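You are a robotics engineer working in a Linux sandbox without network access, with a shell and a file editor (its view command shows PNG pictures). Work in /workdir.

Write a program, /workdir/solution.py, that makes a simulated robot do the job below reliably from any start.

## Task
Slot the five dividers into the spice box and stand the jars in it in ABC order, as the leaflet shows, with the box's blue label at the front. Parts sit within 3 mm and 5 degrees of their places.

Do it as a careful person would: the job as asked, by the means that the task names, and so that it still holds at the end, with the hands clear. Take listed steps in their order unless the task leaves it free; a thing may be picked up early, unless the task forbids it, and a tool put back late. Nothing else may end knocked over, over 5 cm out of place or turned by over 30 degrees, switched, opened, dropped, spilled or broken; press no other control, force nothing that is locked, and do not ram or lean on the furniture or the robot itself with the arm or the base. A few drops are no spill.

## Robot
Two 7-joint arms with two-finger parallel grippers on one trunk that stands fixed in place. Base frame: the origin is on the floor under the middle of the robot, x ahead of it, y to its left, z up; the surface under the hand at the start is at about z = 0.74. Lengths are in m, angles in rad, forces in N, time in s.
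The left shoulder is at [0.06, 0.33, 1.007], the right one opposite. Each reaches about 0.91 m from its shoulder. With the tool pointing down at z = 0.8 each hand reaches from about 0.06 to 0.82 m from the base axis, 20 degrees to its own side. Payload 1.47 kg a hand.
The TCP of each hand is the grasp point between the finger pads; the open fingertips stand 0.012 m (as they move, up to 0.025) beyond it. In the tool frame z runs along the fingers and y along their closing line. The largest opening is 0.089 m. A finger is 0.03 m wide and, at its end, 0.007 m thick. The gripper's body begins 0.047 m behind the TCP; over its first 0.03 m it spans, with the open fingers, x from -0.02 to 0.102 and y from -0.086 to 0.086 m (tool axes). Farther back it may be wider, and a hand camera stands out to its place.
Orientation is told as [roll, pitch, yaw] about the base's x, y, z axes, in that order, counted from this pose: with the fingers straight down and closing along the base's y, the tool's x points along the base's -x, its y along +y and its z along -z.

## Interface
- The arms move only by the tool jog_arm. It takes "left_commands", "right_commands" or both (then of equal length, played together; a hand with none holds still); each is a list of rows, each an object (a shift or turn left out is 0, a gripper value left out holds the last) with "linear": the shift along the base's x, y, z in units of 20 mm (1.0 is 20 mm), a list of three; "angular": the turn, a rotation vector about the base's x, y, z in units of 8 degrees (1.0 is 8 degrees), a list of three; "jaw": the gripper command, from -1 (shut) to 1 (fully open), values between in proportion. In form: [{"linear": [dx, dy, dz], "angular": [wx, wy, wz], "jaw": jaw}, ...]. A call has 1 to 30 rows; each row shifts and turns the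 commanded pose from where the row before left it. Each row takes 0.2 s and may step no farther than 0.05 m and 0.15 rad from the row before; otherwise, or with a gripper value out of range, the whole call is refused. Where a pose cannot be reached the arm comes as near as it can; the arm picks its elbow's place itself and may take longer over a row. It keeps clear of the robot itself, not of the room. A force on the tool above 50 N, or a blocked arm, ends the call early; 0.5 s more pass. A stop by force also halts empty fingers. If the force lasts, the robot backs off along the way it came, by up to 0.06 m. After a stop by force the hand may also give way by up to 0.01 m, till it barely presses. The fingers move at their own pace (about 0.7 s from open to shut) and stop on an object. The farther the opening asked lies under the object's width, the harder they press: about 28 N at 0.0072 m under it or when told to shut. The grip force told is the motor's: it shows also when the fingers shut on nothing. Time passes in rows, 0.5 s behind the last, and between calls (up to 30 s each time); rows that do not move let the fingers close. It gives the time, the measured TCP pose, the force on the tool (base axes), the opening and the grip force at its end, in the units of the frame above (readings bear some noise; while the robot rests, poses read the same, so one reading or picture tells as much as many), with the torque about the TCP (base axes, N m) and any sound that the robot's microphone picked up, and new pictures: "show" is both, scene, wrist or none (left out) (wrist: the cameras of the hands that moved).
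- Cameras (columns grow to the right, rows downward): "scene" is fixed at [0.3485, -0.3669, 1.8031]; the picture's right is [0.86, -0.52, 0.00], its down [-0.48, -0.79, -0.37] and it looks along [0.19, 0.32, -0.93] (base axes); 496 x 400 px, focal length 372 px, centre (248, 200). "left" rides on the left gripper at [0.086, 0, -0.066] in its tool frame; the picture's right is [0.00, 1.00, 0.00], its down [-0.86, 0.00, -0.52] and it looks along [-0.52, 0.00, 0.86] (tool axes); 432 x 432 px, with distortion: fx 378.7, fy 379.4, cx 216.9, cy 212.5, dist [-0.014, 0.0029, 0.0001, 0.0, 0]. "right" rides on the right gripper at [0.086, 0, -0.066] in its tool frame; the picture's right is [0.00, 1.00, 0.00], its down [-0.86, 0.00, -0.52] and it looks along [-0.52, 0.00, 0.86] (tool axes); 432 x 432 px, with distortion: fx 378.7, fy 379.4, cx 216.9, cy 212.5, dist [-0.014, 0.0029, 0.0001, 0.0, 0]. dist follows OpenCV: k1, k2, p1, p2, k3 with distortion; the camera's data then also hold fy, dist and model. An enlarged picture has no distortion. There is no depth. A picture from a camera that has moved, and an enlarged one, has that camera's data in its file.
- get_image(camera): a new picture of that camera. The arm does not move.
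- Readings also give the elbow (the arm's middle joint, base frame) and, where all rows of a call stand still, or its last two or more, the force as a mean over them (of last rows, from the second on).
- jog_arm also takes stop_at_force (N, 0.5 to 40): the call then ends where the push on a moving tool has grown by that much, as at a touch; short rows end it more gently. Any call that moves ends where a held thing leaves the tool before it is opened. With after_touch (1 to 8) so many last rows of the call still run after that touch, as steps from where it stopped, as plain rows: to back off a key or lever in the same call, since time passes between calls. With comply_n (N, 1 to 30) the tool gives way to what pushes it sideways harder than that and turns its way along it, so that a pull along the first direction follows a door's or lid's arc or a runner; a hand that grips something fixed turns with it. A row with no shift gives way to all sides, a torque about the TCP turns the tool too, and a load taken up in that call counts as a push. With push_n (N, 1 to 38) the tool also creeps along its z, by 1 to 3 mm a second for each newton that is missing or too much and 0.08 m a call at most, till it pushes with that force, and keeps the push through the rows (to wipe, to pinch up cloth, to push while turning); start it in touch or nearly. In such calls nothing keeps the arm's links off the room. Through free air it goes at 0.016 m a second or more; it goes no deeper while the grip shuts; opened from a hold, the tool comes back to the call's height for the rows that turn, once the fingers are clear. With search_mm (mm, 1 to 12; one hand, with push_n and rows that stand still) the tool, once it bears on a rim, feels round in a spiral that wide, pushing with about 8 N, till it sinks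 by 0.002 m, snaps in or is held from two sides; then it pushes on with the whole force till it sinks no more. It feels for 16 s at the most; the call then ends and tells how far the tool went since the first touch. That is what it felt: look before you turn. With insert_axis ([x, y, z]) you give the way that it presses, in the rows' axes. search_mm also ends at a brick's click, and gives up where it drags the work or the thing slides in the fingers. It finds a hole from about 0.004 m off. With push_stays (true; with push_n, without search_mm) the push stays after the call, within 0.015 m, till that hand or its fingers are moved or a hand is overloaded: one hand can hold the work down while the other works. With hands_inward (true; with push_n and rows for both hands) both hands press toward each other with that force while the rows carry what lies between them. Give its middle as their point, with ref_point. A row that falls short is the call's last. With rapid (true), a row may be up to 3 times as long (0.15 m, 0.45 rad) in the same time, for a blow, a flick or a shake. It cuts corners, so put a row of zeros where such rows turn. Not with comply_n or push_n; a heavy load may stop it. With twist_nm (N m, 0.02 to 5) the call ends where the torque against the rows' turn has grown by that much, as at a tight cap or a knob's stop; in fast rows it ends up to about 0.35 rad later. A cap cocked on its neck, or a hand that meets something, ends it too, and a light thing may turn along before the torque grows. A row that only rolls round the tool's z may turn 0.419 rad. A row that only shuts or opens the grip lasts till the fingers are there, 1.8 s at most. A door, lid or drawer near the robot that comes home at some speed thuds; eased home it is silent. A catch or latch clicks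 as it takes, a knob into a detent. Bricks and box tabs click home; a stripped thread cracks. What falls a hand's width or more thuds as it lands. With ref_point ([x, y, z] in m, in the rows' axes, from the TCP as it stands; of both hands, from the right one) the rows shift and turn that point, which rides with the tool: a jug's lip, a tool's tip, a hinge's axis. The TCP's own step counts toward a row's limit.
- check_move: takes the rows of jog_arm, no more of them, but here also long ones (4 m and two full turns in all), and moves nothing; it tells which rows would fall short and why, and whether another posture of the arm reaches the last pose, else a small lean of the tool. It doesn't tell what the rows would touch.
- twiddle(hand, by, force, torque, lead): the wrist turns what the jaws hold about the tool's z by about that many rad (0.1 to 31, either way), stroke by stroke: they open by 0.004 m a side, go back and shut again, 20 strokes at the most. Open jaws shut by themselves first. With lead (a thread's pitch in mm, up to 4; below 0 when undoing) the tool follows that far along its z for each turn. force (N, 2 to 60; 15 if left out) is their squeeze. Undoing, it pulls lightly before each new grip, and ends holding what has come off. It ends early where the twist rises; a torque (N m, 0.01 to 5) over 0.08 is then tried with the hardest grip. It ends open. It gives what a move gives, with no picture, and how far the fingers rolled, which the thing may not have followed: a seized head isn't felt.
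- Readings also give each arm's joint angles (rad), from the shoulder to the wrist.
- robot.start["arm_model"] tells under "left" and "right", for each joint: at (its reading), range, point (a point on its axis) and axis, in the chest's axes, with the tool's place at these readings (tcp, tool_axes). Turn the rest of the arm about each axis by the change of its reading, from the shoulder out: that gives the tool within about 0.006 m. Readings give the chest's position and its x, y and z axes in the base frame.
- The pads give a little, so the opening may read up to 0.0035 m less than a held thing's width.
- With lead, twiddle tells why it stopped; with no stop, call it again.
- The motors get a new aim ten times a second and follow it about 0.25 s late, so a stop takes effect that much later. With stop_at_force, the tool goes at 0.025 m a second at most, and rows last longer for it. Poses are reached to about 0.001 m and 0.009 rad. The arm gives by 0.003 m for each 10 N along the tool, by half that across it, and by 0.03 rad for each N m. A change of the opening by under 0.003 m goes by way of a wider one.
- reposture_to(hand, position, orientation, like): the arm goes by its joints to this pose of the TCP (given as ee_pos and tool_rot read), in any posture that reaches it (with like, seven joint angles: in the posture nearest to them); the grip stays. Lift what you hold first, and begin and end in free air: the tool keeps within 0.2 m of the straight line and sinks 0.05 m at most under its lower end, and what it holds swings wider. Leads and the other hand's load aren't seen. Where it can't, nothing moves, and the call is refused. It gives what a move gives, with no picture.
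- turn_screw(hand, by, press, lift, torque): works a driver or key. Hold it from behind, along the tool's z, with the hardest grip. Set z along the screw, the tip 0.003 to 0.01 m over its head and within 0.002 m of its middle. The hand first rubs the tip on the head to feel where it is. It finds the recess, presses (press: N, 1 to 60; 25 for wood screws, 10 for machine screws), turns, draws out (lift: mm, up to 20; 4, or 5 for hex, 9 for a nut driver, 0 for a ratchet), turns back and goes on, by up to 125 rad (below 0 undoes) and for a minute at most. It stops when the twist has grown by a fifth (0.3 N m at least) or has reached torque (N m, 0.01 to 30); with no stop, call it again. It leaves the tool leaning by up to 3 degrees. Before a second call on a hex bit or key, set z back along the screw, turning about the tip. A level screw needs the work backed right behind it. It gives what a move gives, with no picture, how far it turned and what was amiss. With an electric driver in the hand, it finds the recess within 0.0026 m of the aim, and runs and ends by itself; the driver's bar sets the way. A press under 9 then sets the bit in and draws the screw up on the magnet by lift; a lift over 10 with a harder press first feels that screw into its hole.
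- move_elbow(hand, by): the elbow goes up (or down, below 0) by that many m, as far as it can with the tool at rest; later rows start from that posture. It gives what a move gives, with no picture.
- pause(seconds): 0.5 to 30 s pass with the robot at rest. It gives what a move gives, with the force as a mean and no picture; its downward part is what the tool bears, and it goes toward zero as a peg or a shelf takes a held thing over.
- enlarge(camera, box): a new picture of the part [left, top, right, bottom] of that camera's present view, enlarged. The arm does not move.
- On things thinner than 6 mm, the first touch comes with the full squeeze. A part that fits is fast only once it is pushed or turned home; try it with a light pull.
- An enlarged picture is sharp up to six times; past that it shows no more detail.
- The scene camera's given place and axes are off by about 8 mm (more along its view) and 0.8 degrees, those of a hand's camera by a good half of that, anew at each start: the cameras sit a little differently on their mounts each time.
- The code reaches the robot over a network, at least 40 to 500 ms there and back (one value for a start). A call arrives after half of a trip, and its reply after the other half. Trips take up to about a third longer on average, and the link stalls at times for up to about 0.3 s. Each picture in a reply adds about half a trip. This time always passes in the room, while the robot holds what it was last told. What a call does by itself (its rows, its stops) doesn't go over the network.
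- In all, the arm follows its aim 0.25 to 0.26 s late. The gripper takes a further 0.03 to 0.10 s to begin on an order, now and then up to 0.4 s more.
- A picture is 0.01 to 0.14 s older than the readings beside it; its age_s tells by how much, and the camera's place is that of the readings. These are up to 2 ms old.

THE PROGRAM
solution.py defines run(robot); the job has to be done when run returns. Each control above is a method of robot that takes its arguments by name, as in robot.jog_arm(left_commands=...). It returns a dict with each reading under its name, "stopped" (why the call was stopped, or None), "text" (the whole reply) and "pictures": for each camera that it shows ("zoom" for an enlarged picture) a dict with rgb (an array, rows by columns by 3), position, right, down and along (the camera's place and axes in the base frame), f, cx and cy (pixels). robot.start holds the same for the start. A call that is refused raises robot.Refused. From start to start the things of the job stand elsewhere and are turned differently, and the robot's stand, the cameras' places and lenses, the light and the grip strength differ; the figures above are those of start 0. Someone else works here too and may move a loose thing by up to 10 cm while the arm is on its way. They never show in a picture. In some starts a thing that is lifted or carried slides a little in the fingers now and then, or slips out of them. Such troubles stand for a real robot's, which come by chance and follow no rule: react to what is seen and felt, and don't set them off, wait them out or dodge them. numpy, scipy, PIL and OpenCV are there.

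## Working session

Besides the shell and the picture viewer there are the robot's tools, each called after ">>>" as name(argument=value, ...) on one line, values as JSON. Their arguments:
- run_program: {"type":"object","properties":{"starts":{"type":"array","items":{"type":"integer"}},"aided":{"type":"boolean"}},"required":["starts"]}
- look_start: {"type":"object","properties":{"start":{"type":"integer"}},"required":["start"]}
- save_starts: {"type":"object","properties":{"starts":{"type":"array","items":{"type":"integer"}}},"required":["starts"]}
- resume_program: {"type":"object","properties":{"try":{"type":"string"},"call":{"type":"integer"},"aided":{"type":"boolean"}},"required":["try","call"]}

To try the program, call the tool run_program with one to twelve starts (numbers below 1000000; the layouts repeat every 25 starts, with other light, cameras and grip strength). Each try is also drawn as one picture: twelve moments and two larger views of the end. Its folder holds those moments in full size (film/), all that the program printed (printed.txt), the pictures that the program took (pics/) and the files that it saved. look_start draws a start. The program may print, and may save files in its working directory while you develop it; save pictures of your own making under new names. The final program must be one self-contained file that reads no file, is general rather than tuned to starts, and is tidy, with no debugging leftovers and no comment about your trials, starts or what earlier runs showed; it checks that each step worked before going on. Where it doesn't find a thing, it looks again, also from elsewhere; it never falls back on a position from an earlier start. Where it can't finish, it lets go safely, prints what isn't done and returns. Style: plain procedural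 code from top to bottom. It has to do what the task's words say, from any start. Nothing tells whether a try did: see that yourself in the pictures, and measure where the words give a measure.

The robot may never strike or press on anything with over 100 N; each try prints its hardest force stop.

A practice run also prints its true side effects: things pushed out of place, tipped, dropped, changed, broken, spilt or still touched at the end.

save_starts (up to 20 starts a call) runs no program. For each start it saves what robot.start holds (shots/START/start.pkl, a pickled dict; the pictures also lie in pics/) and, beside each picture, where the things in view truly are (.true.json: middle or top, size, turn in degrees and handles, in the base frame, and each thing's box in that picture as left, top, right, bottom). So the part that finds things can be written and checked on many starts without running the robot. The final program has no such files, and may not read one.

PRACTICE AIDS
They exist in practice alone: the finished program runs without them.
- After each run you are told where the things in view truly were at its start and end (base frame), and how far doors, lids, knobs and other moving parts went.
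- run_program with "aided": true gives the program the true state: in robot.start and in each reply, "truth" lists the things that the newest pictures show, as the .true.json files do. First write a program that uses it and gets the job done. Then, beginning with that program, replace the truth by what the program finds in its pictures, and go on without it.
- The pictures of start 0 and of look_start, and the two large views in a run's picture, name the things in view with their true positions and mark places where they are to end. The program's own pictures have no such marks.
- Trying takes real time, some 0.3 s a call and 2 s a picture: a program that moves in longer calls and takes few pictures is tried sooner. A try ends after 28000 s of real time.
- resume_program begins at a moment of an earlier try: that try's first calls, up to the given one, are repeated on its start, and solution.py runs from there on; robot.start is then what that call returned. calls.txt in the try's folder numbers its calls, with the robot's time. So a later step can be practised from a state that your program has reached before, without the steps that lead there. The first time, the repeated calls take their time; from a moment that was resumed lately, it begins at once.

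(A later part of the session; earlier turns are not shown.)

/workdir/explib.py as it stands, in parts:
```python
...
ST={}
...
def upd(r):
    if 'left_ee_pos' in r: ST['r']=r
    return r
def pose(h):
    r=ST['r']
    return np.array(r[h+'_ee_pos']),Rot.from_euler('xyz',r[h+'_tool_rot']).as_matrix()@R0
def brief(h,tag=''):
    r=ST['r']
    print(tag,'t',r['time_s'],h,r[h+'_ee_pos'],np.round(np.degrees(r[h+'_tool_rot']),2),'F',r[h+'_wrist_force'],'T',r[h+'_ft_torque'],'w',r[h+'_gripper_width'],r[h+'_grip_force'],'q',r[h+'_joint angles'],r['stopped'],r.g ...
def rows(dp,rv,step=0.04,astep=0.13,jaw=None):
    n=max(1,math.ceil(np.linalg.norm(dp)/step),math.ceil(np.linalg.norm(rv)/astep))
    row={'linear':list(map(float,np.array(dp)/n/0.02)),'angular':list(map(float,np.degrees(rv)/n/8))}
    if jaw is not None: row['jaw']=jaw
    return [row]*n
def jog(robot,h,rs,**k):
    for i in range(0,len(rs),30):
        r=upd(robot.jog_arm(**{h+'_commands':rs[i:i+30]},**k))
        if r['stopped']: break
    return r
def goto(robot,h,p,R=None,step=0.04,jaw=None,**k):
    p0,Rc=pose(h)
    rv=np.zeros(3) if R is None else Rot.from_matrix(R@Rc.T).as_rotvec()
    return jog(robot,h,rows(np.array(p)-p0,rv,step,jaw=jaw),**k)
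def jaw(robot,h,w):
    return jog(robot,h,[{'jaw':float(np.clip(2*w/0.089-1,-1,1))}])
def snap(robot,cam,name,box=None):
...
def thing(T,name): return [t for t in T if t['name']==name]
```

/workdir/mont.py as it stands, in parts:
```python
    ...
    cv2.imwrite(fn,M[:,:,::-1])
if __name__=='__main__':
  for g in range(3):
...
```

```bash
cd /workdir; python3 - <<'E'
import pickle,cv2,numpy as np,glob
d=sorted(glob.glob('runs/*'))[-1]
P=pickle.load(open(d+'/pics.pkl','rb'))
g=lambda p:cv2.GaussianBlur(cv2.cvtColor(p['rgb'],cv2.COLOR_RGB2GRAY).astype(np.float32),(0,0),1)
ref=g(P[0]); H=np.eye(3,dtype=np.float32)
m=np.zeros((432,432),np.uint8); m[10:290,10:420]=1
def proj(p,X):
    v=X-p['position']; return np.array([v@p['right']/(v@p['along'])*p['f']+p['cx'],v@p['down']/(v@p['along'])*p['fy']+p['cy']])
X=np.array([0.6,-0.222,0.78])
u0=proj(P[0],X); print(u0)
for k,p in P.items():
    _,H=cv2.findTransformECC(ref,g(p),H,cv2.MOTION_HOMOGRAPHY,(3,100,1e-6),m,1)
    w=H@np.r_[u0,1]; s=p['state']
    print(k,p['cmd'],s['right_ee_pos'],s['right_tool_rot'],p['right'],'img',np.round(w[:2]/w[2]-u0,2),'pred',np.round(proj(p,X)-u0,2),s['right_joint angles'][::2])
E
```

```text
[218.79669088 335.48131561]
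0 ([0, 0, 0], [0, 0, 0]) [0.5977, -0.1617, 0.8413] [0.002, 0.002, -1.536] [0.9995 0.0336 0.0012] img [0. 0.] pred [0. 0.] [0.565, -0.297, 0.173, -1.417]
1 ([0, 0, 0], [0, 0, 0]) [0.5977, -0.1616, 0.8414] [0.002, 0.002, -1.536] [0.9995 0.0336 0.0012] img [-0.18  0.04] pred [0.   0.01] [0.565, -0.297, 0.173, -1.417]
2 ([0.0003, 0, 0], [0, 0, 0]) [0.5981, -0.1612, 0.8406] [0.002, 0.002, -1.536] [9.995e-01 3.380e-02 9.000e-04] img [-0.2   2.81] pred [-0.63  1.69] [0.564, -0.295, 0.173, -1.417]
3 ([0.0003, 0, 0], [0, 0, 0]) [0.5988, -0.1609, 0.8397] [0.002, 0.002, -1.536] [9.995e-01 3.360e-02 9.000e-04] img [-1.44  3.51] pred [-2.46  4.2 ] [0.564, -0.295, 0.175, -1.417]
4 ([0.0003, 0, 0], [0, 0, 0]) [0.5988, -0.1609, 0.8398] [0.002, 0.002, -1.536] [0.9995 0.0337 0.0012] img [-1.44  3.36] pred [-2.36  3.93] [0.564, -0.295, 0.175, -1.417]
5 ([0.0003, 0, 0], [0, 0, 0]) [0.5996, -0.1615, 0.8387] [0.002, 0.002, -1.536] [0.9994 0.0341 0.0012] img [-2.2   3.86] pred [-3.86  4.03] [0.562, -0.295, 0.175, -1.421]
6 ([0.0003, 0, 0], [0, 0, 0]) [0.6003, -0.1607, 0.8382] [0.002, 0.002, -1.536] [9.995e-01 3.400e-02 8.000e-04] img [-3.35  5.87] pred [-5.66  6.34] [0.562, -0.293, 0.176, -1.419]
7 ([0.0003, 0, 0], [0, 0, 0]) [0.6003, -0.1607, 0.8383] [0.002, 0.002, -1.536] [0.9995 0.034  0.0012] img [-3.12  5.98] pred [-5.76  6.44] [0.562, -0.293, 0.176, -1.419]
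8 ([0.0003, 0, 0], [0, 0, 0]) [0.6012, -0.1601, 0.8383] [0.002, 0.002, -1.536] [0.9995 0.0337 0.0012] img [-4.19  7.08] pred [-7.79  7.71] [0.56, -0.293, 0.176, -1.419]
9 ([0.0003, 0, 0], [0, 0, 0]) [0.601, -0.1602, 0.8382] [0.002, 0.002, -1.536] [0.9995 0.0337 0.0011] img [-3.94  7.13] pred [-7.56  7.68] [0.56, -0.293, 0.176, -1.419]
10 ([0.0003, 0, 0], [0, 0, 0]) [0.6011, -0.1602, 0.8382] [0.002, 0.002, -1.536] [0.9995 0.0337 0.0012] img [-4.    7.07] pred [-7.58  7.71] [0.56, -0.293, 0.176, -1.419]
11 ([0.0003, 0, 0], [0, 0, 0]) [0.6011, -0.1602, 0.8382] [0.002, 0.002, -1.536] [0.9995 0.0337 0.0011] img [-3.98  7.07] pred [-7.56  7.68] [0.56, -0.293, 0.176, -1.419]
12 ([0.0003, 0, 0], [0, 0, 0]) [0.6011, -0.1602, 0.8382] [0.002, 0.002, -1.536] [0.9995 0.0337 0.0012] img [-4.02  7.12] pred [-7.58  7.68] [0.56, -0.293, 0.176, -1.419]
13 ([0.0003, 0, 0], [0, 0, 0]) [0.6011, -0.1602, 0.8382] [0.002, 0.002, -1.536] [0.9995 0.0337 0.0012] img [-3.99  7.1 ] pred [-7.58  7.68] [0.56, -0.293, 0.176, -1.419]
14 ([-0.0003, 0, 0], [0, 0, 0]) [0.6011, -0.1602, 0.8382] [0.002, 0.002, -1.536] [0.9995 0.0337 0.0012] img [-4.    7.09] pred [-7.58  7.71] [0.56, -0.293, 0.176, -1.419]
15 ([-0.0003, 0, 0], [0, 0, 0]) [0.6011, -0.1602, 0.8382] [0.002, 0.002, -1.536] [0.9995 0.0337 0.0012] img [-3.99  7.13] pred [-7.58  7.68] [0.56, -0.293, 0.176, -1.419]
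16 ([-0.0003, 0, 0], [0, 0, 0]) [0.6011, -0.1602, 0.8382] [0.002, 0.002, -1.536] [0.9995 0.0337 0.0012] img [-4.02  7.07] pred [-7.58  7.71] [0.56, -0.293, 0.176, -1.419]
17 ([-0.0003, 0, 0], [0, 0, 0]) [0.6016, -0.1609, 0.8396] [0.002, 0.002, -1.536] [0.9995 0.0336 0.0013] img [-4.97  4.18] pred [-8.11  3.79] [0.56, -0.293, 0.175, -1.419]
18 ([-0.0003, 0, 0], [0, 0, 0]) [0.6014, -0.1608, 0.8383] [0.002, 0.002, -1.536] [0.9995 0.0337 0.0016] img [-4.81  5.97] pred [-8.05  6.37] [0.559, -0.293, 0.176, -1.419]
19 ([-0.0003, 0, 0], [0, 0, 0]) [0.6014, -0.1608, 0.8383] [0.002, 0.002, -1.536] [0.9995 0.0336 0.0016] img [-4.78  5.94] pred [-8.02  6.06] [0.559, -0.293, 0.176, -1.419]
20 ([-0.0003, 0, 0], [0, 0, 0]) [0.6002, -0.1607, 0.8381] [0.002, 0.002, -1.534] [0.9995 0.0342 0.0013] img [-2.76  5.89] pred [-5.65  6.56] [0.56, -0.293, 0.175, -1.419]
21 ([-0.0003, 0, 0], [0, 0, 0]) [0.6006, -0.1609, 0.8381] [0.002, 0.002, -1.536] [0.9995 0.0337 0.0012] img [-3.63  5.7 ] pred [-6.29  6.12] [0.56, -0.293, 0.175, -1.419]
22 ([0, 0, 0], [0, 0, 0.002]) [0.6006, -0.1609, 0.8381] [0.002, 0.002, -1.527] [0.9991 0.0421 0.0013] img [-4.92  5.77] pred [-7.22  6.01] [0.559, -0.291, 0.175, -1.428]
23 ([0, 0, 0], [0, 0, 0.002]) [0.5999, -0.1602, 0.8381] [0.002, 0.002, -1.525] [0.9991 0.0427 0.0014] img [-4.29  6.57] pred [-6.03  6.99] [0.56, -0.29, 0.173, -1.426]
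24 ([0, 0, 0], [0, 0, 0.002]) [0.599, -0.1593, 0.8373] [0.002, 0.002, -1.525] [0.9991 0.0431 0.0013] img [-3.21  8.58] pred [-4.56 10.1 ] [0.56, -0.29, 0.173, -1.424]
25 ([0, 0, 0], [0, 0, 0.002]) [0.5993, -0.1597, 0.8383] [0.002, 0.002, -1.527] [0.9991 0.0425 0.0015] img [-3.51  7.19] pred [-4.18  7.98] [0.56, -0.29, 0.173, -1.424]
26 ([0, 0, 0], [0, 0, 0.002]) [0.5994, -0.1597, 0.8382] [0.002, 0.002, -1.527] [0.9991 0.0425 0.0015] img [-3.31  7.33] pred [-4.39  8.17] [0.56, -0.29, 0.173, -1.424]
27 ([0, 0, 0], [0, 0, 0.002]) [0.5993, -0.1596, 0.8371] [0.002, 0.002, -1.518] [0.9987 0.0511 0.0013] img [-4.97  8.46] pred [-5.55  9.5 ] [0.559, -0.288, 0.173, -1.431]
28 ([0, 0, 0], [0, 0, 0.002]) [0.6, -0.1603, 0.8382] [0.002, 0.002, -1.518] [0.9987 0.0509 0.0013] img [-5.89  6.16] pred [-6.84  6.7 ] [0.557, -0.288, 0.173, -1.433]
29 ([0, 0, 0], [0, 0, 0.002]) [0.5999, -0.1602, 0.8382] [0.002, 0.002, -1.518] [0.9987 0.0512 0.0012] img [-5.89  6.43] pred [-6.71  6.99] [0.557, -0.288, 0.173, -1.433]
30 ([0, 0, 0], [0, 0, 0.002]) [0.6005, -0.1595, 0.8382] [0.002, 0.002, -1.518] [0.9987 0.0515 0.0012] img [-7.19  7.1 ] pred [-8.32  8.19] [0.557, -0.286, 0.173, -1.433]
31 ([0, 0, 0], [0, 0, 0.002]) [0.6004, -0.1596, 0.838] [0.002, 0.002, -1.518] [0.9987 0.0514 0.0011] img [-6.89  7.21] pred [-8.05  8.19] [0.557, -0.288, 0.173, -1.433]
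32 ([0, 0, -0.002], [0, 0, 0]) [0.5999, -0.1588, 0.8371] [0.002, 0.002, -1.517] [0.9987 0.0516 0.0013] img [-5.54  9.31] pred [-7.45 11.39] [0.559, -0.286, 0.173, -1.431]
33 ([0, 0, -0.002], [0, 0, 0]) [0.5999, -0.159, 0.835] [0.0, 0.002, -1.513] [9.984e-01 5.640e-02 7.000e-04] img [-5.72 12.04] pred [-7.36 14.33] [0.557, -0.284, 0.173, -1.436]
34 ([0, 0, -0.002], [0, 0, 0]) [0.5999, -0.1589, 0.8326] [0.0, 0.002, -1.51] [9.982e-01 5.960e-02 3.000e-04] img [-6.   15.62] pred [-7.91 18.66] [0.555, -0.283, 0.173, -1.44]
35 ([0, 0, -0.002], [0, 0, 0]) [0.5998, -0.159, 0.8296] [0.0, 0.002, -1.51] [ 9.982e-01  5.980e-02 -1.000e-04] img [-5.51 20.45] pred [-7.95 24.26] [0.553, -0.281, 0.175, -1.442]
36 ([0, 0, -0.002], [0, 0, 0]) [0.6, -0.1592, 0.8288] [0.0, 0.002, -1.51] [9.982e-01 5.990e-02 5.000e-04] img [-5.66 22.18] pred [-9.05 26.17] [0.553, -0.279, 0.176, -1.442]
37 ([0, 0, -0.002], [0, 0, 0]) [0.5999, -0.1589, 0.8262] [0.0, 0.002, -1.51] [9.982e-01 5.990e-02 3.000e-04] img [-4.76 26.08] pred [-8.18 29.73] [0.553, -0.279, 0.176, -1.443]
```

```bash
cd /workdir; cat > cal0.py <<'E'
import pickle,cv2,numpy as np
from scipy.spatial.transform import Rotation as Rot
from scipy.optimize import least_squares
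from scipy.ndimage import map_coordinates
P=pickle.load(open('runs/008_start26/pics.pkl','rb'))
def cam(p,c):
    A=np.stack([p['right'],p['down'],p['along']],1)
    U,_,V=np.linalg.svd(A); A=U@V
    return p['position']+A@c[:3], A@Rot.from_rotvec(c[3:6]).as_matrix()
def proj(p,c,X):
    o,A=cam(p,c); v=(X-o)@A; x=v[...,:2]/v[...,2:]
    if 'dist' in p:
        k1,k2,p1,p2,k3=p['dist']; r2=(x**2).sum(-1,keepdims=True); a,b=x[...,:1],x[...,1:]
        x=x*(1+k1*r2+k2*r2**2)+np.concatenate([2*p1*a*b,p1*(r2+2*b*b)],-1)
    return x*[p['f'],p.get('fy',p['f'])]+[p['cx']-0.5,p['cy']-0.5]
def samp(im,uv):
    return cv2.remap(im,uv[...,0].astype(np.float32),uv[...,1].astype(np.float32),cv2.INTER_CUBIC,borderMode=cv2.BORDER_REPLICATE)
def rim(b):
    x,y,a,z,L,W=b; t=np.linspace(-0.93,0.93,40); o=np.ones(40)
    Q=np.concatenate([np.c_[t*L,o*W],np.c_[t*L,-o*W],np.c_[o*L,t*W],np.c_[-o*L,t*W]])/2
    N=np.repeat([[0,1],[0,-1],[1,0],[-1,0]],40,0)
    R=np.array([[np.cos(a),np.sin(a)],[-np.sin(a),np.cos(a)]])
    return np.c_[Q@R+[x,y],np.full(160,z)],np.c_[N@R,np.zeros(160)]
if __name__=='__main__':
  names=['c0','c1','c2','c3','c4','c5','c7','c8','c9']
  for mode in ['free','fixed']:
    x=np.r_[0.62,-0.105,np.radians(-88),0.792,0.247,0.189,np.zeros(6),0]
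    for rng in [12,6,3,3]:
        obs=[]
        X,N=rim(x[:6])
        for n in names:
            p=P[n]; im=p['rgb'].astype(np.float32); c=x[6:]
            u=proj(p,c,X); T=np.cross(N,[0,0,1]); t=proj(p,c,X+T*1e-3)-u; t/=np.linalg.norm(t,axis=1)[:,None]
            nn=np.c_[-t[:,1],t[:,0]]; nn*=np.sign(((proj(p,c,X+N*1e-3)-u)*nn).sum(1))[:,None]
            s=np.arange(-rng,rng+.01,.25)
            pr=sum(samp(im,u[:,None]+s[None,:,None]*nn[:,None]+k*t[:,None]) for k in(-2,-1,0,1,2))/5
            w=pr[...,0]-0.5*pr[...,1]-0.5*pr[...,2]
            g=-(w[:,4:]-w[:,:-4]); k=g.argmax(1); i=np.arange(len(k))
            ok=(((cam(p,c)[0]-X)*N).sum(1)<0)&(g[i,k]>8)&(u>6).all(1)&(u<426).all(1)
            wt=np.maximum(g-0.5*g[i,k][:,None],0)*(np.abs(np.arange(g.shape[1])[None]-k[:,None])<8)
            d=(wt*s[2:-2]).sum(1)/(wt.sum(1)+1e-9)
            obs.append((p,ok,(u+d[:,None]*nn)[ok],nn[ok]))
        def res(x):
            X,_=rim(x[:6])
            r=[((proj(p,x[6:],X[ok])-uv)*nn).sum(1)+x[12] for p,ok,uv,nn in obs]
            if mode=='fixed': r.append((x[3:6]-[.792,.247,.189])*1e5)
            return np.concatenate(r)
        r=least_squares(res,x,loss='cauchy',f_scale=0.3,x_scale=1e-3); x=r.x
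        print(np.round(x[:2]*1000,2),np.degrees(x[2]).round(3),np.round(x[3:9]*1000,2),np.degrees(x[9:12]).round(3),x[12].round(2),np.median(np.abs(r.fun)),len(r.fun))
    k=0
    for n,(p,ok,uv,nn) in zip(names,obs):
        e=np.full(160,np.nan); e[ok]=r.fun[k:k+ok.sum()]; k+=ok.sum(); print(n,np.round(np.nanmedian(e.reshape(4,40),1),2))
  np.save('cal26.npy',x)
E
python3 cal0.py 2>/dev/null
```

```text
[ 618.97 -105.32] -87.905 [ 7.9117e+02  2.4753e+02  1.8940e+02 -1.7900e+00 -6.8000e-01  6.3600e+00] [-0.005 -0.185 -0.33 ] -0.09 0.09822590916127273 1023
[ 618.93 -105.33] -87.882 [ 7.9150e+02  2.4677e+02  1.8872e+02 -1.7900e+00 -7.2000e-01  6.4600e+00] [-0.03  -0.181 -0.358] 0.15 0.10470882024988176 1059
[ 618.93 -105.33] -87.882 [ 7.9150e+02  2.4676e+02  1.8871e+02 -1.7900e+00 -7.3000e-01  6.4700e+00] [-0.03  -0.181 -0.358] 0.15 0.10151809918679444 1059
[ 618.93 -105.33] -87.882 [ 7.9150e+02  2.4677e+02  1.8872e+02 -1.7900e+00 -7.3000e-01  6.4700e+00] [-0.03  -0.181 -0.358] 0.15 0.1032213639430951 1059
c0 [ 0.02 -0.11  0.07 -0.01]
c1 [-0.74  0.48  0.04 -0.17]
c2 [0.   0.02 0.05 0.08]
c3 [-0.05   nan -0.21  0.2 ]
c4 [-0.04   nan -0.04  0.02]
c5 [ 0.06 -0.06  0.22 -0.13]
c7 [ 0.     nan -0.04  0.01]
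c8 [0.15  nan  nan  nan]
c9 [  nan -0.04 -0.18   nan]
[ 618.95 -105.32] -87.897 [ 7.9124e+02  2.4700e+02  1.8900e+02 -1.8600e+00 -7.9000e-01  6.5300e+00] [-0.031 -0.173 -0.335] 0.11 0.09853983995082563 1026
[ 618.94 -105.33] -87.874 [ 7.9149e+02  2.4700e+02  1.8900e+02 -1.8400e+00 -6.6000e-01  6.4400e+00] [-0.015 -0.173 -0.363] 0.01 0.1048910263715439 1062
[ 618.94 -105.33] -87.875 [ 7.9149e+02  2.4700e+02  1.8900e+02 -1.8400e+00 -6.6000e-01  6.4400e+00] [-0.015 -0.172 -0.363] 0.01 0.1058548984472472 1062
[ 618.94 -105.33] -87.875 [ 7.9149e+02  2.4700e+02  1.8900e+02 -1.8400e+00 -6.6000e-01  6.4400e+00] [-0.015 -0.172 -0.363] 0.01 0.10577954929474478 1062
c0 [ 0.04 -0.08  0.05 -0.02]
c1 [-0.69  0.49  0.02 -0.17]
c2 [0.04 0.03 0.04 0.05]
c3 [-0.05   nan -0.23  0.22]
c4 [-0.05   nan -0.06  0.01]
c5 [ 0.1  -0.01  0.21 -0.13]
c7 [ 0.01   nan -0.08 -0.03]
c8 [0.18  nan  nan  nan]
c9 [  nan -0.03 -0.18   nan]
```

```bash
cd /workdir; cat > e5.py <<'E'
SH={'left':np.array([0.06,0.33]),'right':np.array([0.06,-0.33])}
def az(h,p): return math.degrees(math.atan2(p[1]-SH[h][1],p[0]-SH[h][0]))
def travel(robot,h,p,yaw,jaw=None,step=0.04,**k):
    p0,R=pose(h); y0=math.degrees(math.atan2(-R[1,0],-R[0,0]))
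    q7=ST['r'][h+'_joint angles'][6]; guess=180+math.degrees(q7)*(1 if h=='left' else -1)
    s0=guess+((y0-az(h,p0)-guess+180)%360-180); s1=(yaw-az(h,p))%360
    tot=s1+az(h,p)-s0-az(h,p0)
    return jog(robot,h,rows(np.array(p)-p0,np.array([0,0,math.radians(tot)]),step,jaw=jaw),**k)
def near(T,name,p):
    L=thing(T,name)
    return min(L,key=lambda t:np.linalg.norm(np.array(t['centre'][:2])-p[:2])) if L else None
def run(robot):
    upd(robot.start); T0=robot.start['truth']
    seen={t['name']+str(i):np.array(t['centre']) for i,t in enumerate(T0)}
    def watch(tag,skip):
        r=ST['r']
        if r['stopped']: print('  STOP',tag,r['time_s'],r['stopped'],[l for l in r['text'].split('\n') if 'sound' in l or 'heard' in l])
        for i,t0 in enumerate(T0):
            if i==skip: continue
            key=t0['name']+str(i); t=near(r['truth'],t0['name'],seen[key])
            if t and np.linalg.norm(t['centre']-seen[key])>0.003 and not ('divider' in key and len(thing(r['truth'],t0['name']))<(2 if 'long' in key else 3)):
                print('  MOVED',tag,r['time_s'],key,seen[key],t['centre'],t['yaw'],t['tilt'],'hands',r['left_ee_pos'],r['right_ee_pos']); seen[key]=np.array(t['centre'])
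    for i,t0 in enumerate(T0):
        key=t0['name']+str(i); c=seen[key]
        if 'box' in key: continue
        div='divider' in key; h='right' if div else 'left'
        if np.linalg.norm(c[:2]-SH[h])>0.69: continue
        yaw=t0['yaw'] if div else az(h,c)+150
        w=0.025 if div else 0.06; zg=0.788 if div else 0.815
        travel(robot,h,[c[0],c[1],0.95],yaw,jaw=2*w/0.089-1); watch('over '+key,-1)
        c=seen[key]
        if np.linalg.norm(c[:2]-SH[h])>0.69: continue
        travel(robot,h,[c[0],c[1],0.87],yaw); watch('hover '+key,-1)
        if np.linalg.norm(seen[key]-c)>0.003: continue
        travel(robot,h,[c[0],c[1],zg],yaw,step=0.01); watch('down '+key,-1)
        jaw(robot,h,0); p0=pose(h)[0]; w0=ST['r'][h+'_gripper_width']
        log=[]; lost=False
        for d in ([0,0,0.1],[-0.1,0,0],[0.1,0,0],[0,0,-0.09]):
            r=jog(robot,h,rows(d,np.zeros(3),0.02)); watch('carry '+key,i)
            t=near(r['truth'],t0['name'],pose(h)[0])
            if t and not div:
                off=np.array(t['centre'])-pose(h)[0]-(c-p0)
                if np.abs(off).max()>0.0021 or t['tilt']>0: print('  SLID',key,d,np.round(off,4),t['tilt'],t['yaw']-t0['yaw'],r[h+'_gripper_width'],t['centre'])
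            if div:
                t=min(thing(r['truth'],t0['name']),key=lambda t:np.linalg.norm(t['centre']-pose(h)[0]-(c-p0)),default=None)
                if t:
                    off=np.array(t['centre'])-pose(h)[0]-(c-p0)
                    if np.abs(off).max()>0.0021 or t['tilt']>0: print('  SLID',key,d,np.round(off,4),t['tilt'],t['yaw']-t0['yaw'],r[h+'_gripper_width'],t['centre'])
            if r['stopped']: lost=True; break
        if lost:
            brief(h,'lost'); snap(robot,h,'lost%d'%i); snap(robot,'scene','losts%d'%i)
        else:
            goto(robot,h,p0,stop_at_force=4)
        jaw(robot,h,w); goto(robot,h,[c[0],c[1],0.95])
        t=near(ST['r']['truth'],t0['name'],c)
        if t: seen[key]=np.array(t['centre'])
        if i<3 or i==6: print(key,'w',w0,ST['r']['time_s'])
        if div and i==5: travel(robot,h,[0.4,-0.4,1.0],-90)
E
cat explib.py e5.py > solution.py
```

```text
(no output)
```

>>> run_program(starts=[2,3,4,5], aided=true)

```text
start 2: the program ran to its end; ended at 212 s after 122 calls; force stops 0; side effects: none; picture: runs/011_start2/film.png
truly, at the start (base frame, m): spice box middle [0.691, -0.124, 0.766], turned -84.0 degrees; long divider middle [0.684, -0.441, 0.766], turned -113.0 degrees; long divider middle [0.611, -0.409, 0.766], turned -113.0 degrees; short divider middle [0.574, -0.393, 0.766], turned -113.0 degrees; short divider middle [0.648, -0.425, 0.766], turned -113.0 degrees; short divider middle [0.721, -0.456, 0.766], turned -113.0 degrees; anise jar middle [0.682, 0.242, 0.779], turned -91.0 degrees; basil jar middle [0.803, 0.158, 0.779], turned -99.0 degrees; chilli jar middle [0.61, 0.325, 0.779], turned 47.0 degrees; dill jar middle [0.684, 0.073, 0.779], turned -103.0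 degrees; fennel jar middle [0.843, 0.222, 0.779], turned -90.0 degrees; ginger jar middle [0.534, 0.086, 0.779], turned -84.0 degrees; mace jar middle [0.756, 0.315, 0.779], turned -111.0 degrees; nutmeg jar middle [0.614, 0.234, 0.779], turned -122.0 degrees; pepper jar middle [0.791, 0.082, 0.779], turned -134.0 degrees; salt jar middle [0.608, 0.082, 0.779], turned -96.0 degrees
truly, at the end (base frame, m): spice box middle [0.691, -0.124, 0.766], turned -84.0 degrees; long divider middle [0.685, -0.441, 0.766], turned -113.0 degrees; long divider middle [0.611, -0.409, 0.766], turned -113.0 degrees; short divider middle [0.575, -0.392, 0.766], turned -113.0 degrees; short divider middle [0.648, -0.425, 0.766], turned -113.0 degrees; short divider middle [0.721, -0.456, 0.766], turned -113.0 degrees; anise jar middle [0.682, 0.242, 0.779], turned -91.0 degrees; basil jar middle [0.803, 0.158, 0.779], turned -99.0 degrees; chilli jar middle [0.611, 0.326, 0.779], turned 47.0 degrees; dill jar middle [0.683, 0.072, 0.779], turned -103.0 degrees; fennel jar middle [0.843, 0.222, 0.779], turned -90.0 degrees; ginger jar middle [0.534, 0.086, 0.779], turned -85.0 degrees; mace jar middle [0.756, 0.315, 0.779], turned -111.0 degrees; nutmeg jar middle [0.615, 0.234, 0.779], turned -121.0 degrees; pepper jar middle [0.791, 0.082, 0.779], turned -134.0 degrees; salt jar middle [0.608, 0.082, 0.779], turned -96.0 degrees
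long divider1 w 0.0051 21.2
long divider2 w 0.0045 39.6
  MOVED carry short divider4 67.8 long divider1 [ 0.683 -0.441  0.766] [0.686, -0.442, 0.766] -113.0 0 hands [0.4242, 0.1852, 1.0351] [0.651, -0.4248, 0.8861]
  MOVED carry short divider4 67.8 long divider2 [ 0.61  -0.408  0.766] [0.614, -0.41, 0.766] -113.0 8 hands [0.4242, 0.1852, 1.0351] [0.651, -0.4248, 0.8861]
  MOVED carry short divider5 86.0 long divider2 [ 0.614 -0.41   0.766] [0.611, -0.409, 0.766] -113.0 0 hands [0.4241, 0.1853, 1.0352] [0.7205, -0.4577, 0.8886]
anise jar6 w 0.0424 118.4
  SLID chilli jar8 [0, 0, 0.1] [0.0008 0.0011 0.0003] 1 0.0 0.0424 [0.609, 0.326, 0.879]

start 3: the program ran to its end; ended at 209 s after 133 calls; force stops 0; side effects: none; picture: runs/011_start3/film.png
truly, at the start (base frame, m): spice box middle [0.574, -0.117, 0.766], turned -97.0 degrees; long divider middle [0.694, -0.405, 0.766], turned -102.0 degrees; long divider middle [0.615, -0.389, 0.766], turned -102.0 degrees; short divider middle [0.576, -0.381, 0.766], turned -102.0 degrees; short divider middle [0.654, -0.397, 0.766], turned -102.0 degrees; short divider middle [0.733, -0.413, 0.766], turned -102.0 degrees; anise jar middle [0.645, 0.241, 0.779], turned -79.0 degrees; basil jar middle [0.73, 0.144, 0.779], turned -118.0 degrees; chilli jar middle [0.431, 0.227, 0.779], turned -76.0 degrees; dill jar middle [0.632, 0.072, 0.779], turned -75.0 degrees; fennel jar middle [0.849, 0.226, 0.779], turned -98.0 degrees; ginger jar middle [0.52, 0.082, 0.779], turned -116.0 degrees; mace jar middle [0.558, 0.328, 0.779], turned -80.0 degrees; nutmeg jar middle [0.568, 0.225, 0.779], turned -120.0 degrees; pepper jar middle [0.768, 0.025, 0.779], turned -102.0 degrees; salt jar middle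 [0.635, 0.151, 0.779], turned -114.0 degrees
truly, at the end (base frame, m): spice box middle [0.574, -0.117, 0.766], turned -97.0 degrees; long divider middle [0.695, -0.405, 0.766], turned -102.0 degrees; long divider middle [0.617, -0.388, 0.766], turned -102.0 degrees; short divider middle [0.579, -0.38, 0.766], turned -102.0 degrees; short divider middle [0.658, -0.398, 0.766], turned -102.0 degrees; short divider middle [0.734, -0.413, 0.766], turned -102.0 degrees; anise jar middle [0.645, 0.241, 0.779], turned -79.0 degrees; basil jar middle [0.73, 0.144, 0.779], turned -118.0 degrees; chilli jar middle [0.431, 0.226, 0.779], turned -77.0 degrees; dill jar middle [0.63, 0.071, 0.779], turned -75.0 degrees; fennel jar middle [0.849, 0.226, 0.779], turned -98.0 degrees; ginger jar middle [0.519, 0.081, 0.779], turned -116.0 degrees; mace jar middle [0.559, 0.327, 0.779], turned -80.0 degrees; nutmeg jar middle [0.569, 0.225, 0.779], turned -120.0 degrees; pepper jar middle [0.768, 0.025, 0.779], turned -102.0 degrees; salt jar middle [0.636, 0.152, 0.779], turned -114.0 degrees
long divider1 w 0.0052 20.3
long divider2 w 0.0049 37.8
  MOVED carry short divider5 78.8 short divider3 [ 0.576 -0.38   0.766] [0.579, -0.38, 0.766] -102.0 0 hands [0.4196, 0.1952, 1.0695] [0.7347, -0.4127, 0.886]
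  MOVED carry short divider5 78.8 short divider4 [ 0.653 -0.397  0.766] [0.658, -0.398, 0.766] -102.0 7 hands [0.4196, 0.1952, 1.0695] [0.7347, -0.4127, 0.886]
  SLID short divider5 [0, 0, 0.1] [ 0.0022 -0.0009  0.0002] 0 0.0 0.005 [0.735, -0.413, 0.867]
  SLID short divider5 [0.1, 0, 0] [ 0.0025 -0.0013  0.0006] 0 0.0 0.005 [0.735, -0.414, 0.868]
anise jar6 w 0.0427 110.9
  SLID dill jar9 [0, 0, 0.1] [-0.0025 -0.0013 -0.0004] 0 0.0 0.043 [0.63, 0.071, 0.877]
  SLID dill jar9 [0.1, 0, 0] [-0.0025 -0.0009  0.    ] 0 0.0 0.043 [0.629, 0.07, 0.879]
  SLID dill jar9 [0, 0, -0.09] [-0.0023 -0.001   0.0002] 0 0.0 0.043 [0.63, 0.071, 0.789]

start 4: the program ran to its end; ended at 164 s after 91 calls; force stops 0; side effects: none; picture: runs/011_start4/film.png
truly, at the start (base frame, m): spice box middle [0.692, -0.115, 0.766], turned -96.0 degrees; long divider middle [0.641, -0.4, 0.766], turned -85.0 degrees; long divider middle [0.561, -0.407, 0.766], turned -85.0 degrees; short divider middle [0.521, -0.41, 0.766], turned -85.0 degrees; short divider middle [0.601, -0.404, 0.766], turned -85.0 degrees; short divider middle [0.681, -0.397, 0.766], turned -85.0 degrees; anise jar middle [0.744, 0.231, 0.779], turned -92.0 degrees; basil jar middle [0.876, 0.16, 0.779], turned -126.0 degrees; chilli jar middle [0.582, 0.269, 0.779], turned -96.0 degrees; dill jar middle [0.731, 0.07, 0.779], turned -105.0 degrees; fennel jar middle [0.83, 0.341, 0.779], turned -56.0 degrees; ginger jar middle [0.623, 0.067, 0.779], turned -97.0 degrees; mace jar middle [0.721, 0.342, 0.779], turned -58.0 degrees; nutmeg jar middle [0.664, 0.222, 0.779], turned -99.0 degrees; pepper jar middle [0.876, -0.04, 0.779], turned 173.0 degrees; salt jar middle [0.735, 0.146,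 0.779], turned -133.0 degrees
truly, at the end (base frame, m): spice box middle [0.692, -0.115, 0.766], turned -96.0 degrees; long divider middle [0.562, -0.407, 0.766], turned -85.0 degrees; short divider middle [0.521, -0.411, 0.766], turned -85.0 degrees; short divider middle [0.602, -0.404, 0.766], turned -85.0 degrees; anise jar middle [0.744, 0.231, 0.779], turned -92.0 degrees; basil jar middle [0.876, 0.16, 0.779], turned -126.0 degrees; chilli jar middle [0.617, 0.362, 0.779], turned -90.0 degrees; dill jar middle [0.731, 0.07, 0.779], turned -105.0 degrees; fennel jar middle [0.83, 0.341, 0.779], turned -56.0 degrees; ginger jar middle [0.622, 0.069, 0.779], turned -97.0 degrees; mace jar middle [0.722, 0.343, 0.779], turned -59.0 degrees; nutmeg jar middle [0.664, 0.223, 0.779], turned -98.0 degrees; pepper jar middle [0.876, -0.04, 0.779], turned 173.0 degrees; salt jar middle [0.735, 0.146, 0.779], turned -133.0 degrees; thyme jar middle [0.622, 0.131, 0.779], turned -80.0 degrees; turmeric jar middle [0.837, 0.236, 0.779], turned -85.0 degrees
long divider1 w 0.0049 20.0
long divider2 w 0.0049 38.8
  MOVED over short divider5 77.0 short divider3 [ 0.519 -0.411  0.766] [0.522, -0.411, 0.766] -85.0 0 hands [0.4247, 0.184, 1.0755] [0.6789, -0.398, 0.9494]
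  MOVED hover chilli jar8 103.0 chilli jar8 [0.582 0.269 0.779] [0.603, 0.325, 0.779] -91.0 0 hands [0.5801, 0.2677, 0.8685] [0.4013, -0.4009, 1.0002]
  MOVED over ginger jar11 105.1 chilli jar8 [0.603 0.325 0.779] [0.617, 0.362, 0.779] -90.0 0 hands [0.6222, 0.0686, 0.9518] [0.4013, -0.4008, 1.0003]

start 5: the program ran to its end; ended at 203 s after 133 calls; force stops 0; side effects: none; picture: runs/011_start5/film.png
truly, at the start (base frame, m): spice box middle [0.622, -0.063, 0.766], turned -85.0 degrees; long divider middle [0.599, -0.349, 0.766], turned -68.0 degrees; long divider middle [0.525, -0.379, 0.766], turned -68.0 degrees; short divider middle [0.488, -0.394, 0.766], turned -68.0 degrees; short divider middle [0.562, -0.364, 0.766], turned -68.0 degrees; short divider middle [0.636, -0.334, 0.766], turned -68.0 degrees; anise jar middle [0.685, 0.282, 0.779], turned -91.0 degrees; basil jar middle [0.761, 0.21, 0.779], turned -92.0 degrees; chilli jar middle [0.553, 0.409, 0.779], turned -179.0 degrees; dill jar middle [0.69, 0.12, 0.779], turned -108.0 degrees; fennel jar middle [0.872, 0.356, 0.779], turned -44.0 degrees; ginger jar middle [0.537, 0.124, 0.779], turned -90.0 degrees; mace jar middle [0.708, 0.405, 0.779], turned -64.0 degrees; nutmeg jar middle [0.606, 0.306, 0.779], turned -93.0 degrees; pepper jar middle [0.763, 0.126, 0.779], turned 66.0 degrees; salt jar middle [0.68, 0.213, 0.779], turned -135.0 degrees
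truly, at the end (base frame, m): spice box middle [0.622, -0.063, 0.766], turned -85.0 degrees; long divider middle [0.595, -0.35, 0.766], turned -68.0 degrees; long divider middle [0.522, -0.381, 0.766], turned -68.0 degrees; short divider middle [0.485, -0.397, 0.766], turned -68.0 degrees; short divider middle [0.56, -0.365, 0.766], turned -68.0 degrees; short divider middle [0.633, -0.335, 0.766], turned -68.0 degrees; anise jar middle [0.683, 0.281, 0.779], turned -91.0 degrees; basil jar middle [0.761, 0.21, 0.779], turned -92.0 degrees; chilli jar middle [0.554, 0.408, 0.779], turned -179.0 degrees; dill jar middle [0.691, 0.119, 0.779], turned -108.0 degrees; fennel jar middle [0.872, 0.356, 0.779], turned -44.0 degrees; ginger jar middle [0.538, 0.122, 0.779], turned -90.0 degrees; mace jar middle [0.71, 0.404, 0.779], turned -64.0 degrees; nutmeg jar middle [0.604, 0.305, 0.779], turned -92.0 degrees; pepper jar middle [0.763, 0.126, 0.779], turned 66.0 degrees; salt jar middle [0.68, 0.212, 0.779], turned -136.0 degrees
long divider1 w 0.0051 18.2
  SLID long divider2 [0, 0, -0.09] [ 0.0008  0.0003 -0.0001] 1 0.0 0.0048 [0.525, -0.378, 0.776]
long divider2 w 0.0055 35.3
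  MOVED carry short divider4 58.7 long divider1 [ 0.601 -0.348  0.766] [0.596, -0.35, 0.766] -68.0 8 hands [0.3802, 0.2642, 1.0971] [0.559, -0.369, 0.89]
  MOVED carry short divider4 58.7 short divider3 [ 0.489 -0.394  0.766] [0.485, -0.396, 0.766] -68.0 6 hands [0.3802, 0.2642, 1.0971] [0.559, -0.369, 0.89]
  MOVED carry short divider5 73.9 long divider2 [ 0.525 -0.379  0.766] [0.522, -0.381, 0.766] -68.0 0 hands [0.3803, 0.2641, 1.0971] [0.6328, -0.3314, 0.8863]
  SLID short divider5 [0, 0, 0.1] [-0.0023 -0.0014 -0.0001] 0 0.0 0.0048 [0.634, -0.334, 0.867]
  SLID short divider5 [-0.1, 0, 0] [-0.0027 -0.0008 -0.0003] 0 0.0 0.0048 [0.534, -0.335, 0.865]
  SLID short divider5 [0.1, 0, 0] [-0.0029 -0.001   0.0002] 0 0.0 0.0048 [0.632, -0.333, 0.865]
  SLID short divider5 [0, 0, -0.09] [-0.0022 -0.0005  0.    ] 0 0.0 0.0048 [0.633, -0.334, 0.776]
anise jar6 w 0.0419 102.8
```

```bash
cd /workdir; sed -i 's/np.abs(off).max()>0.0021 or t\[.tilt.\]>0/np.abs(off).max()>0.0031 or abs(off[2])>0.0015 or t["tilt"]>1/; s/t\[.centre.\]-seen\[key\])>0.003 and/t["centre"]-seen[key])>0.007 and/; /if i<3 or i==6/d' e5.py; cat explib.py e5.py > solution.py
```

```text
(no output)
```

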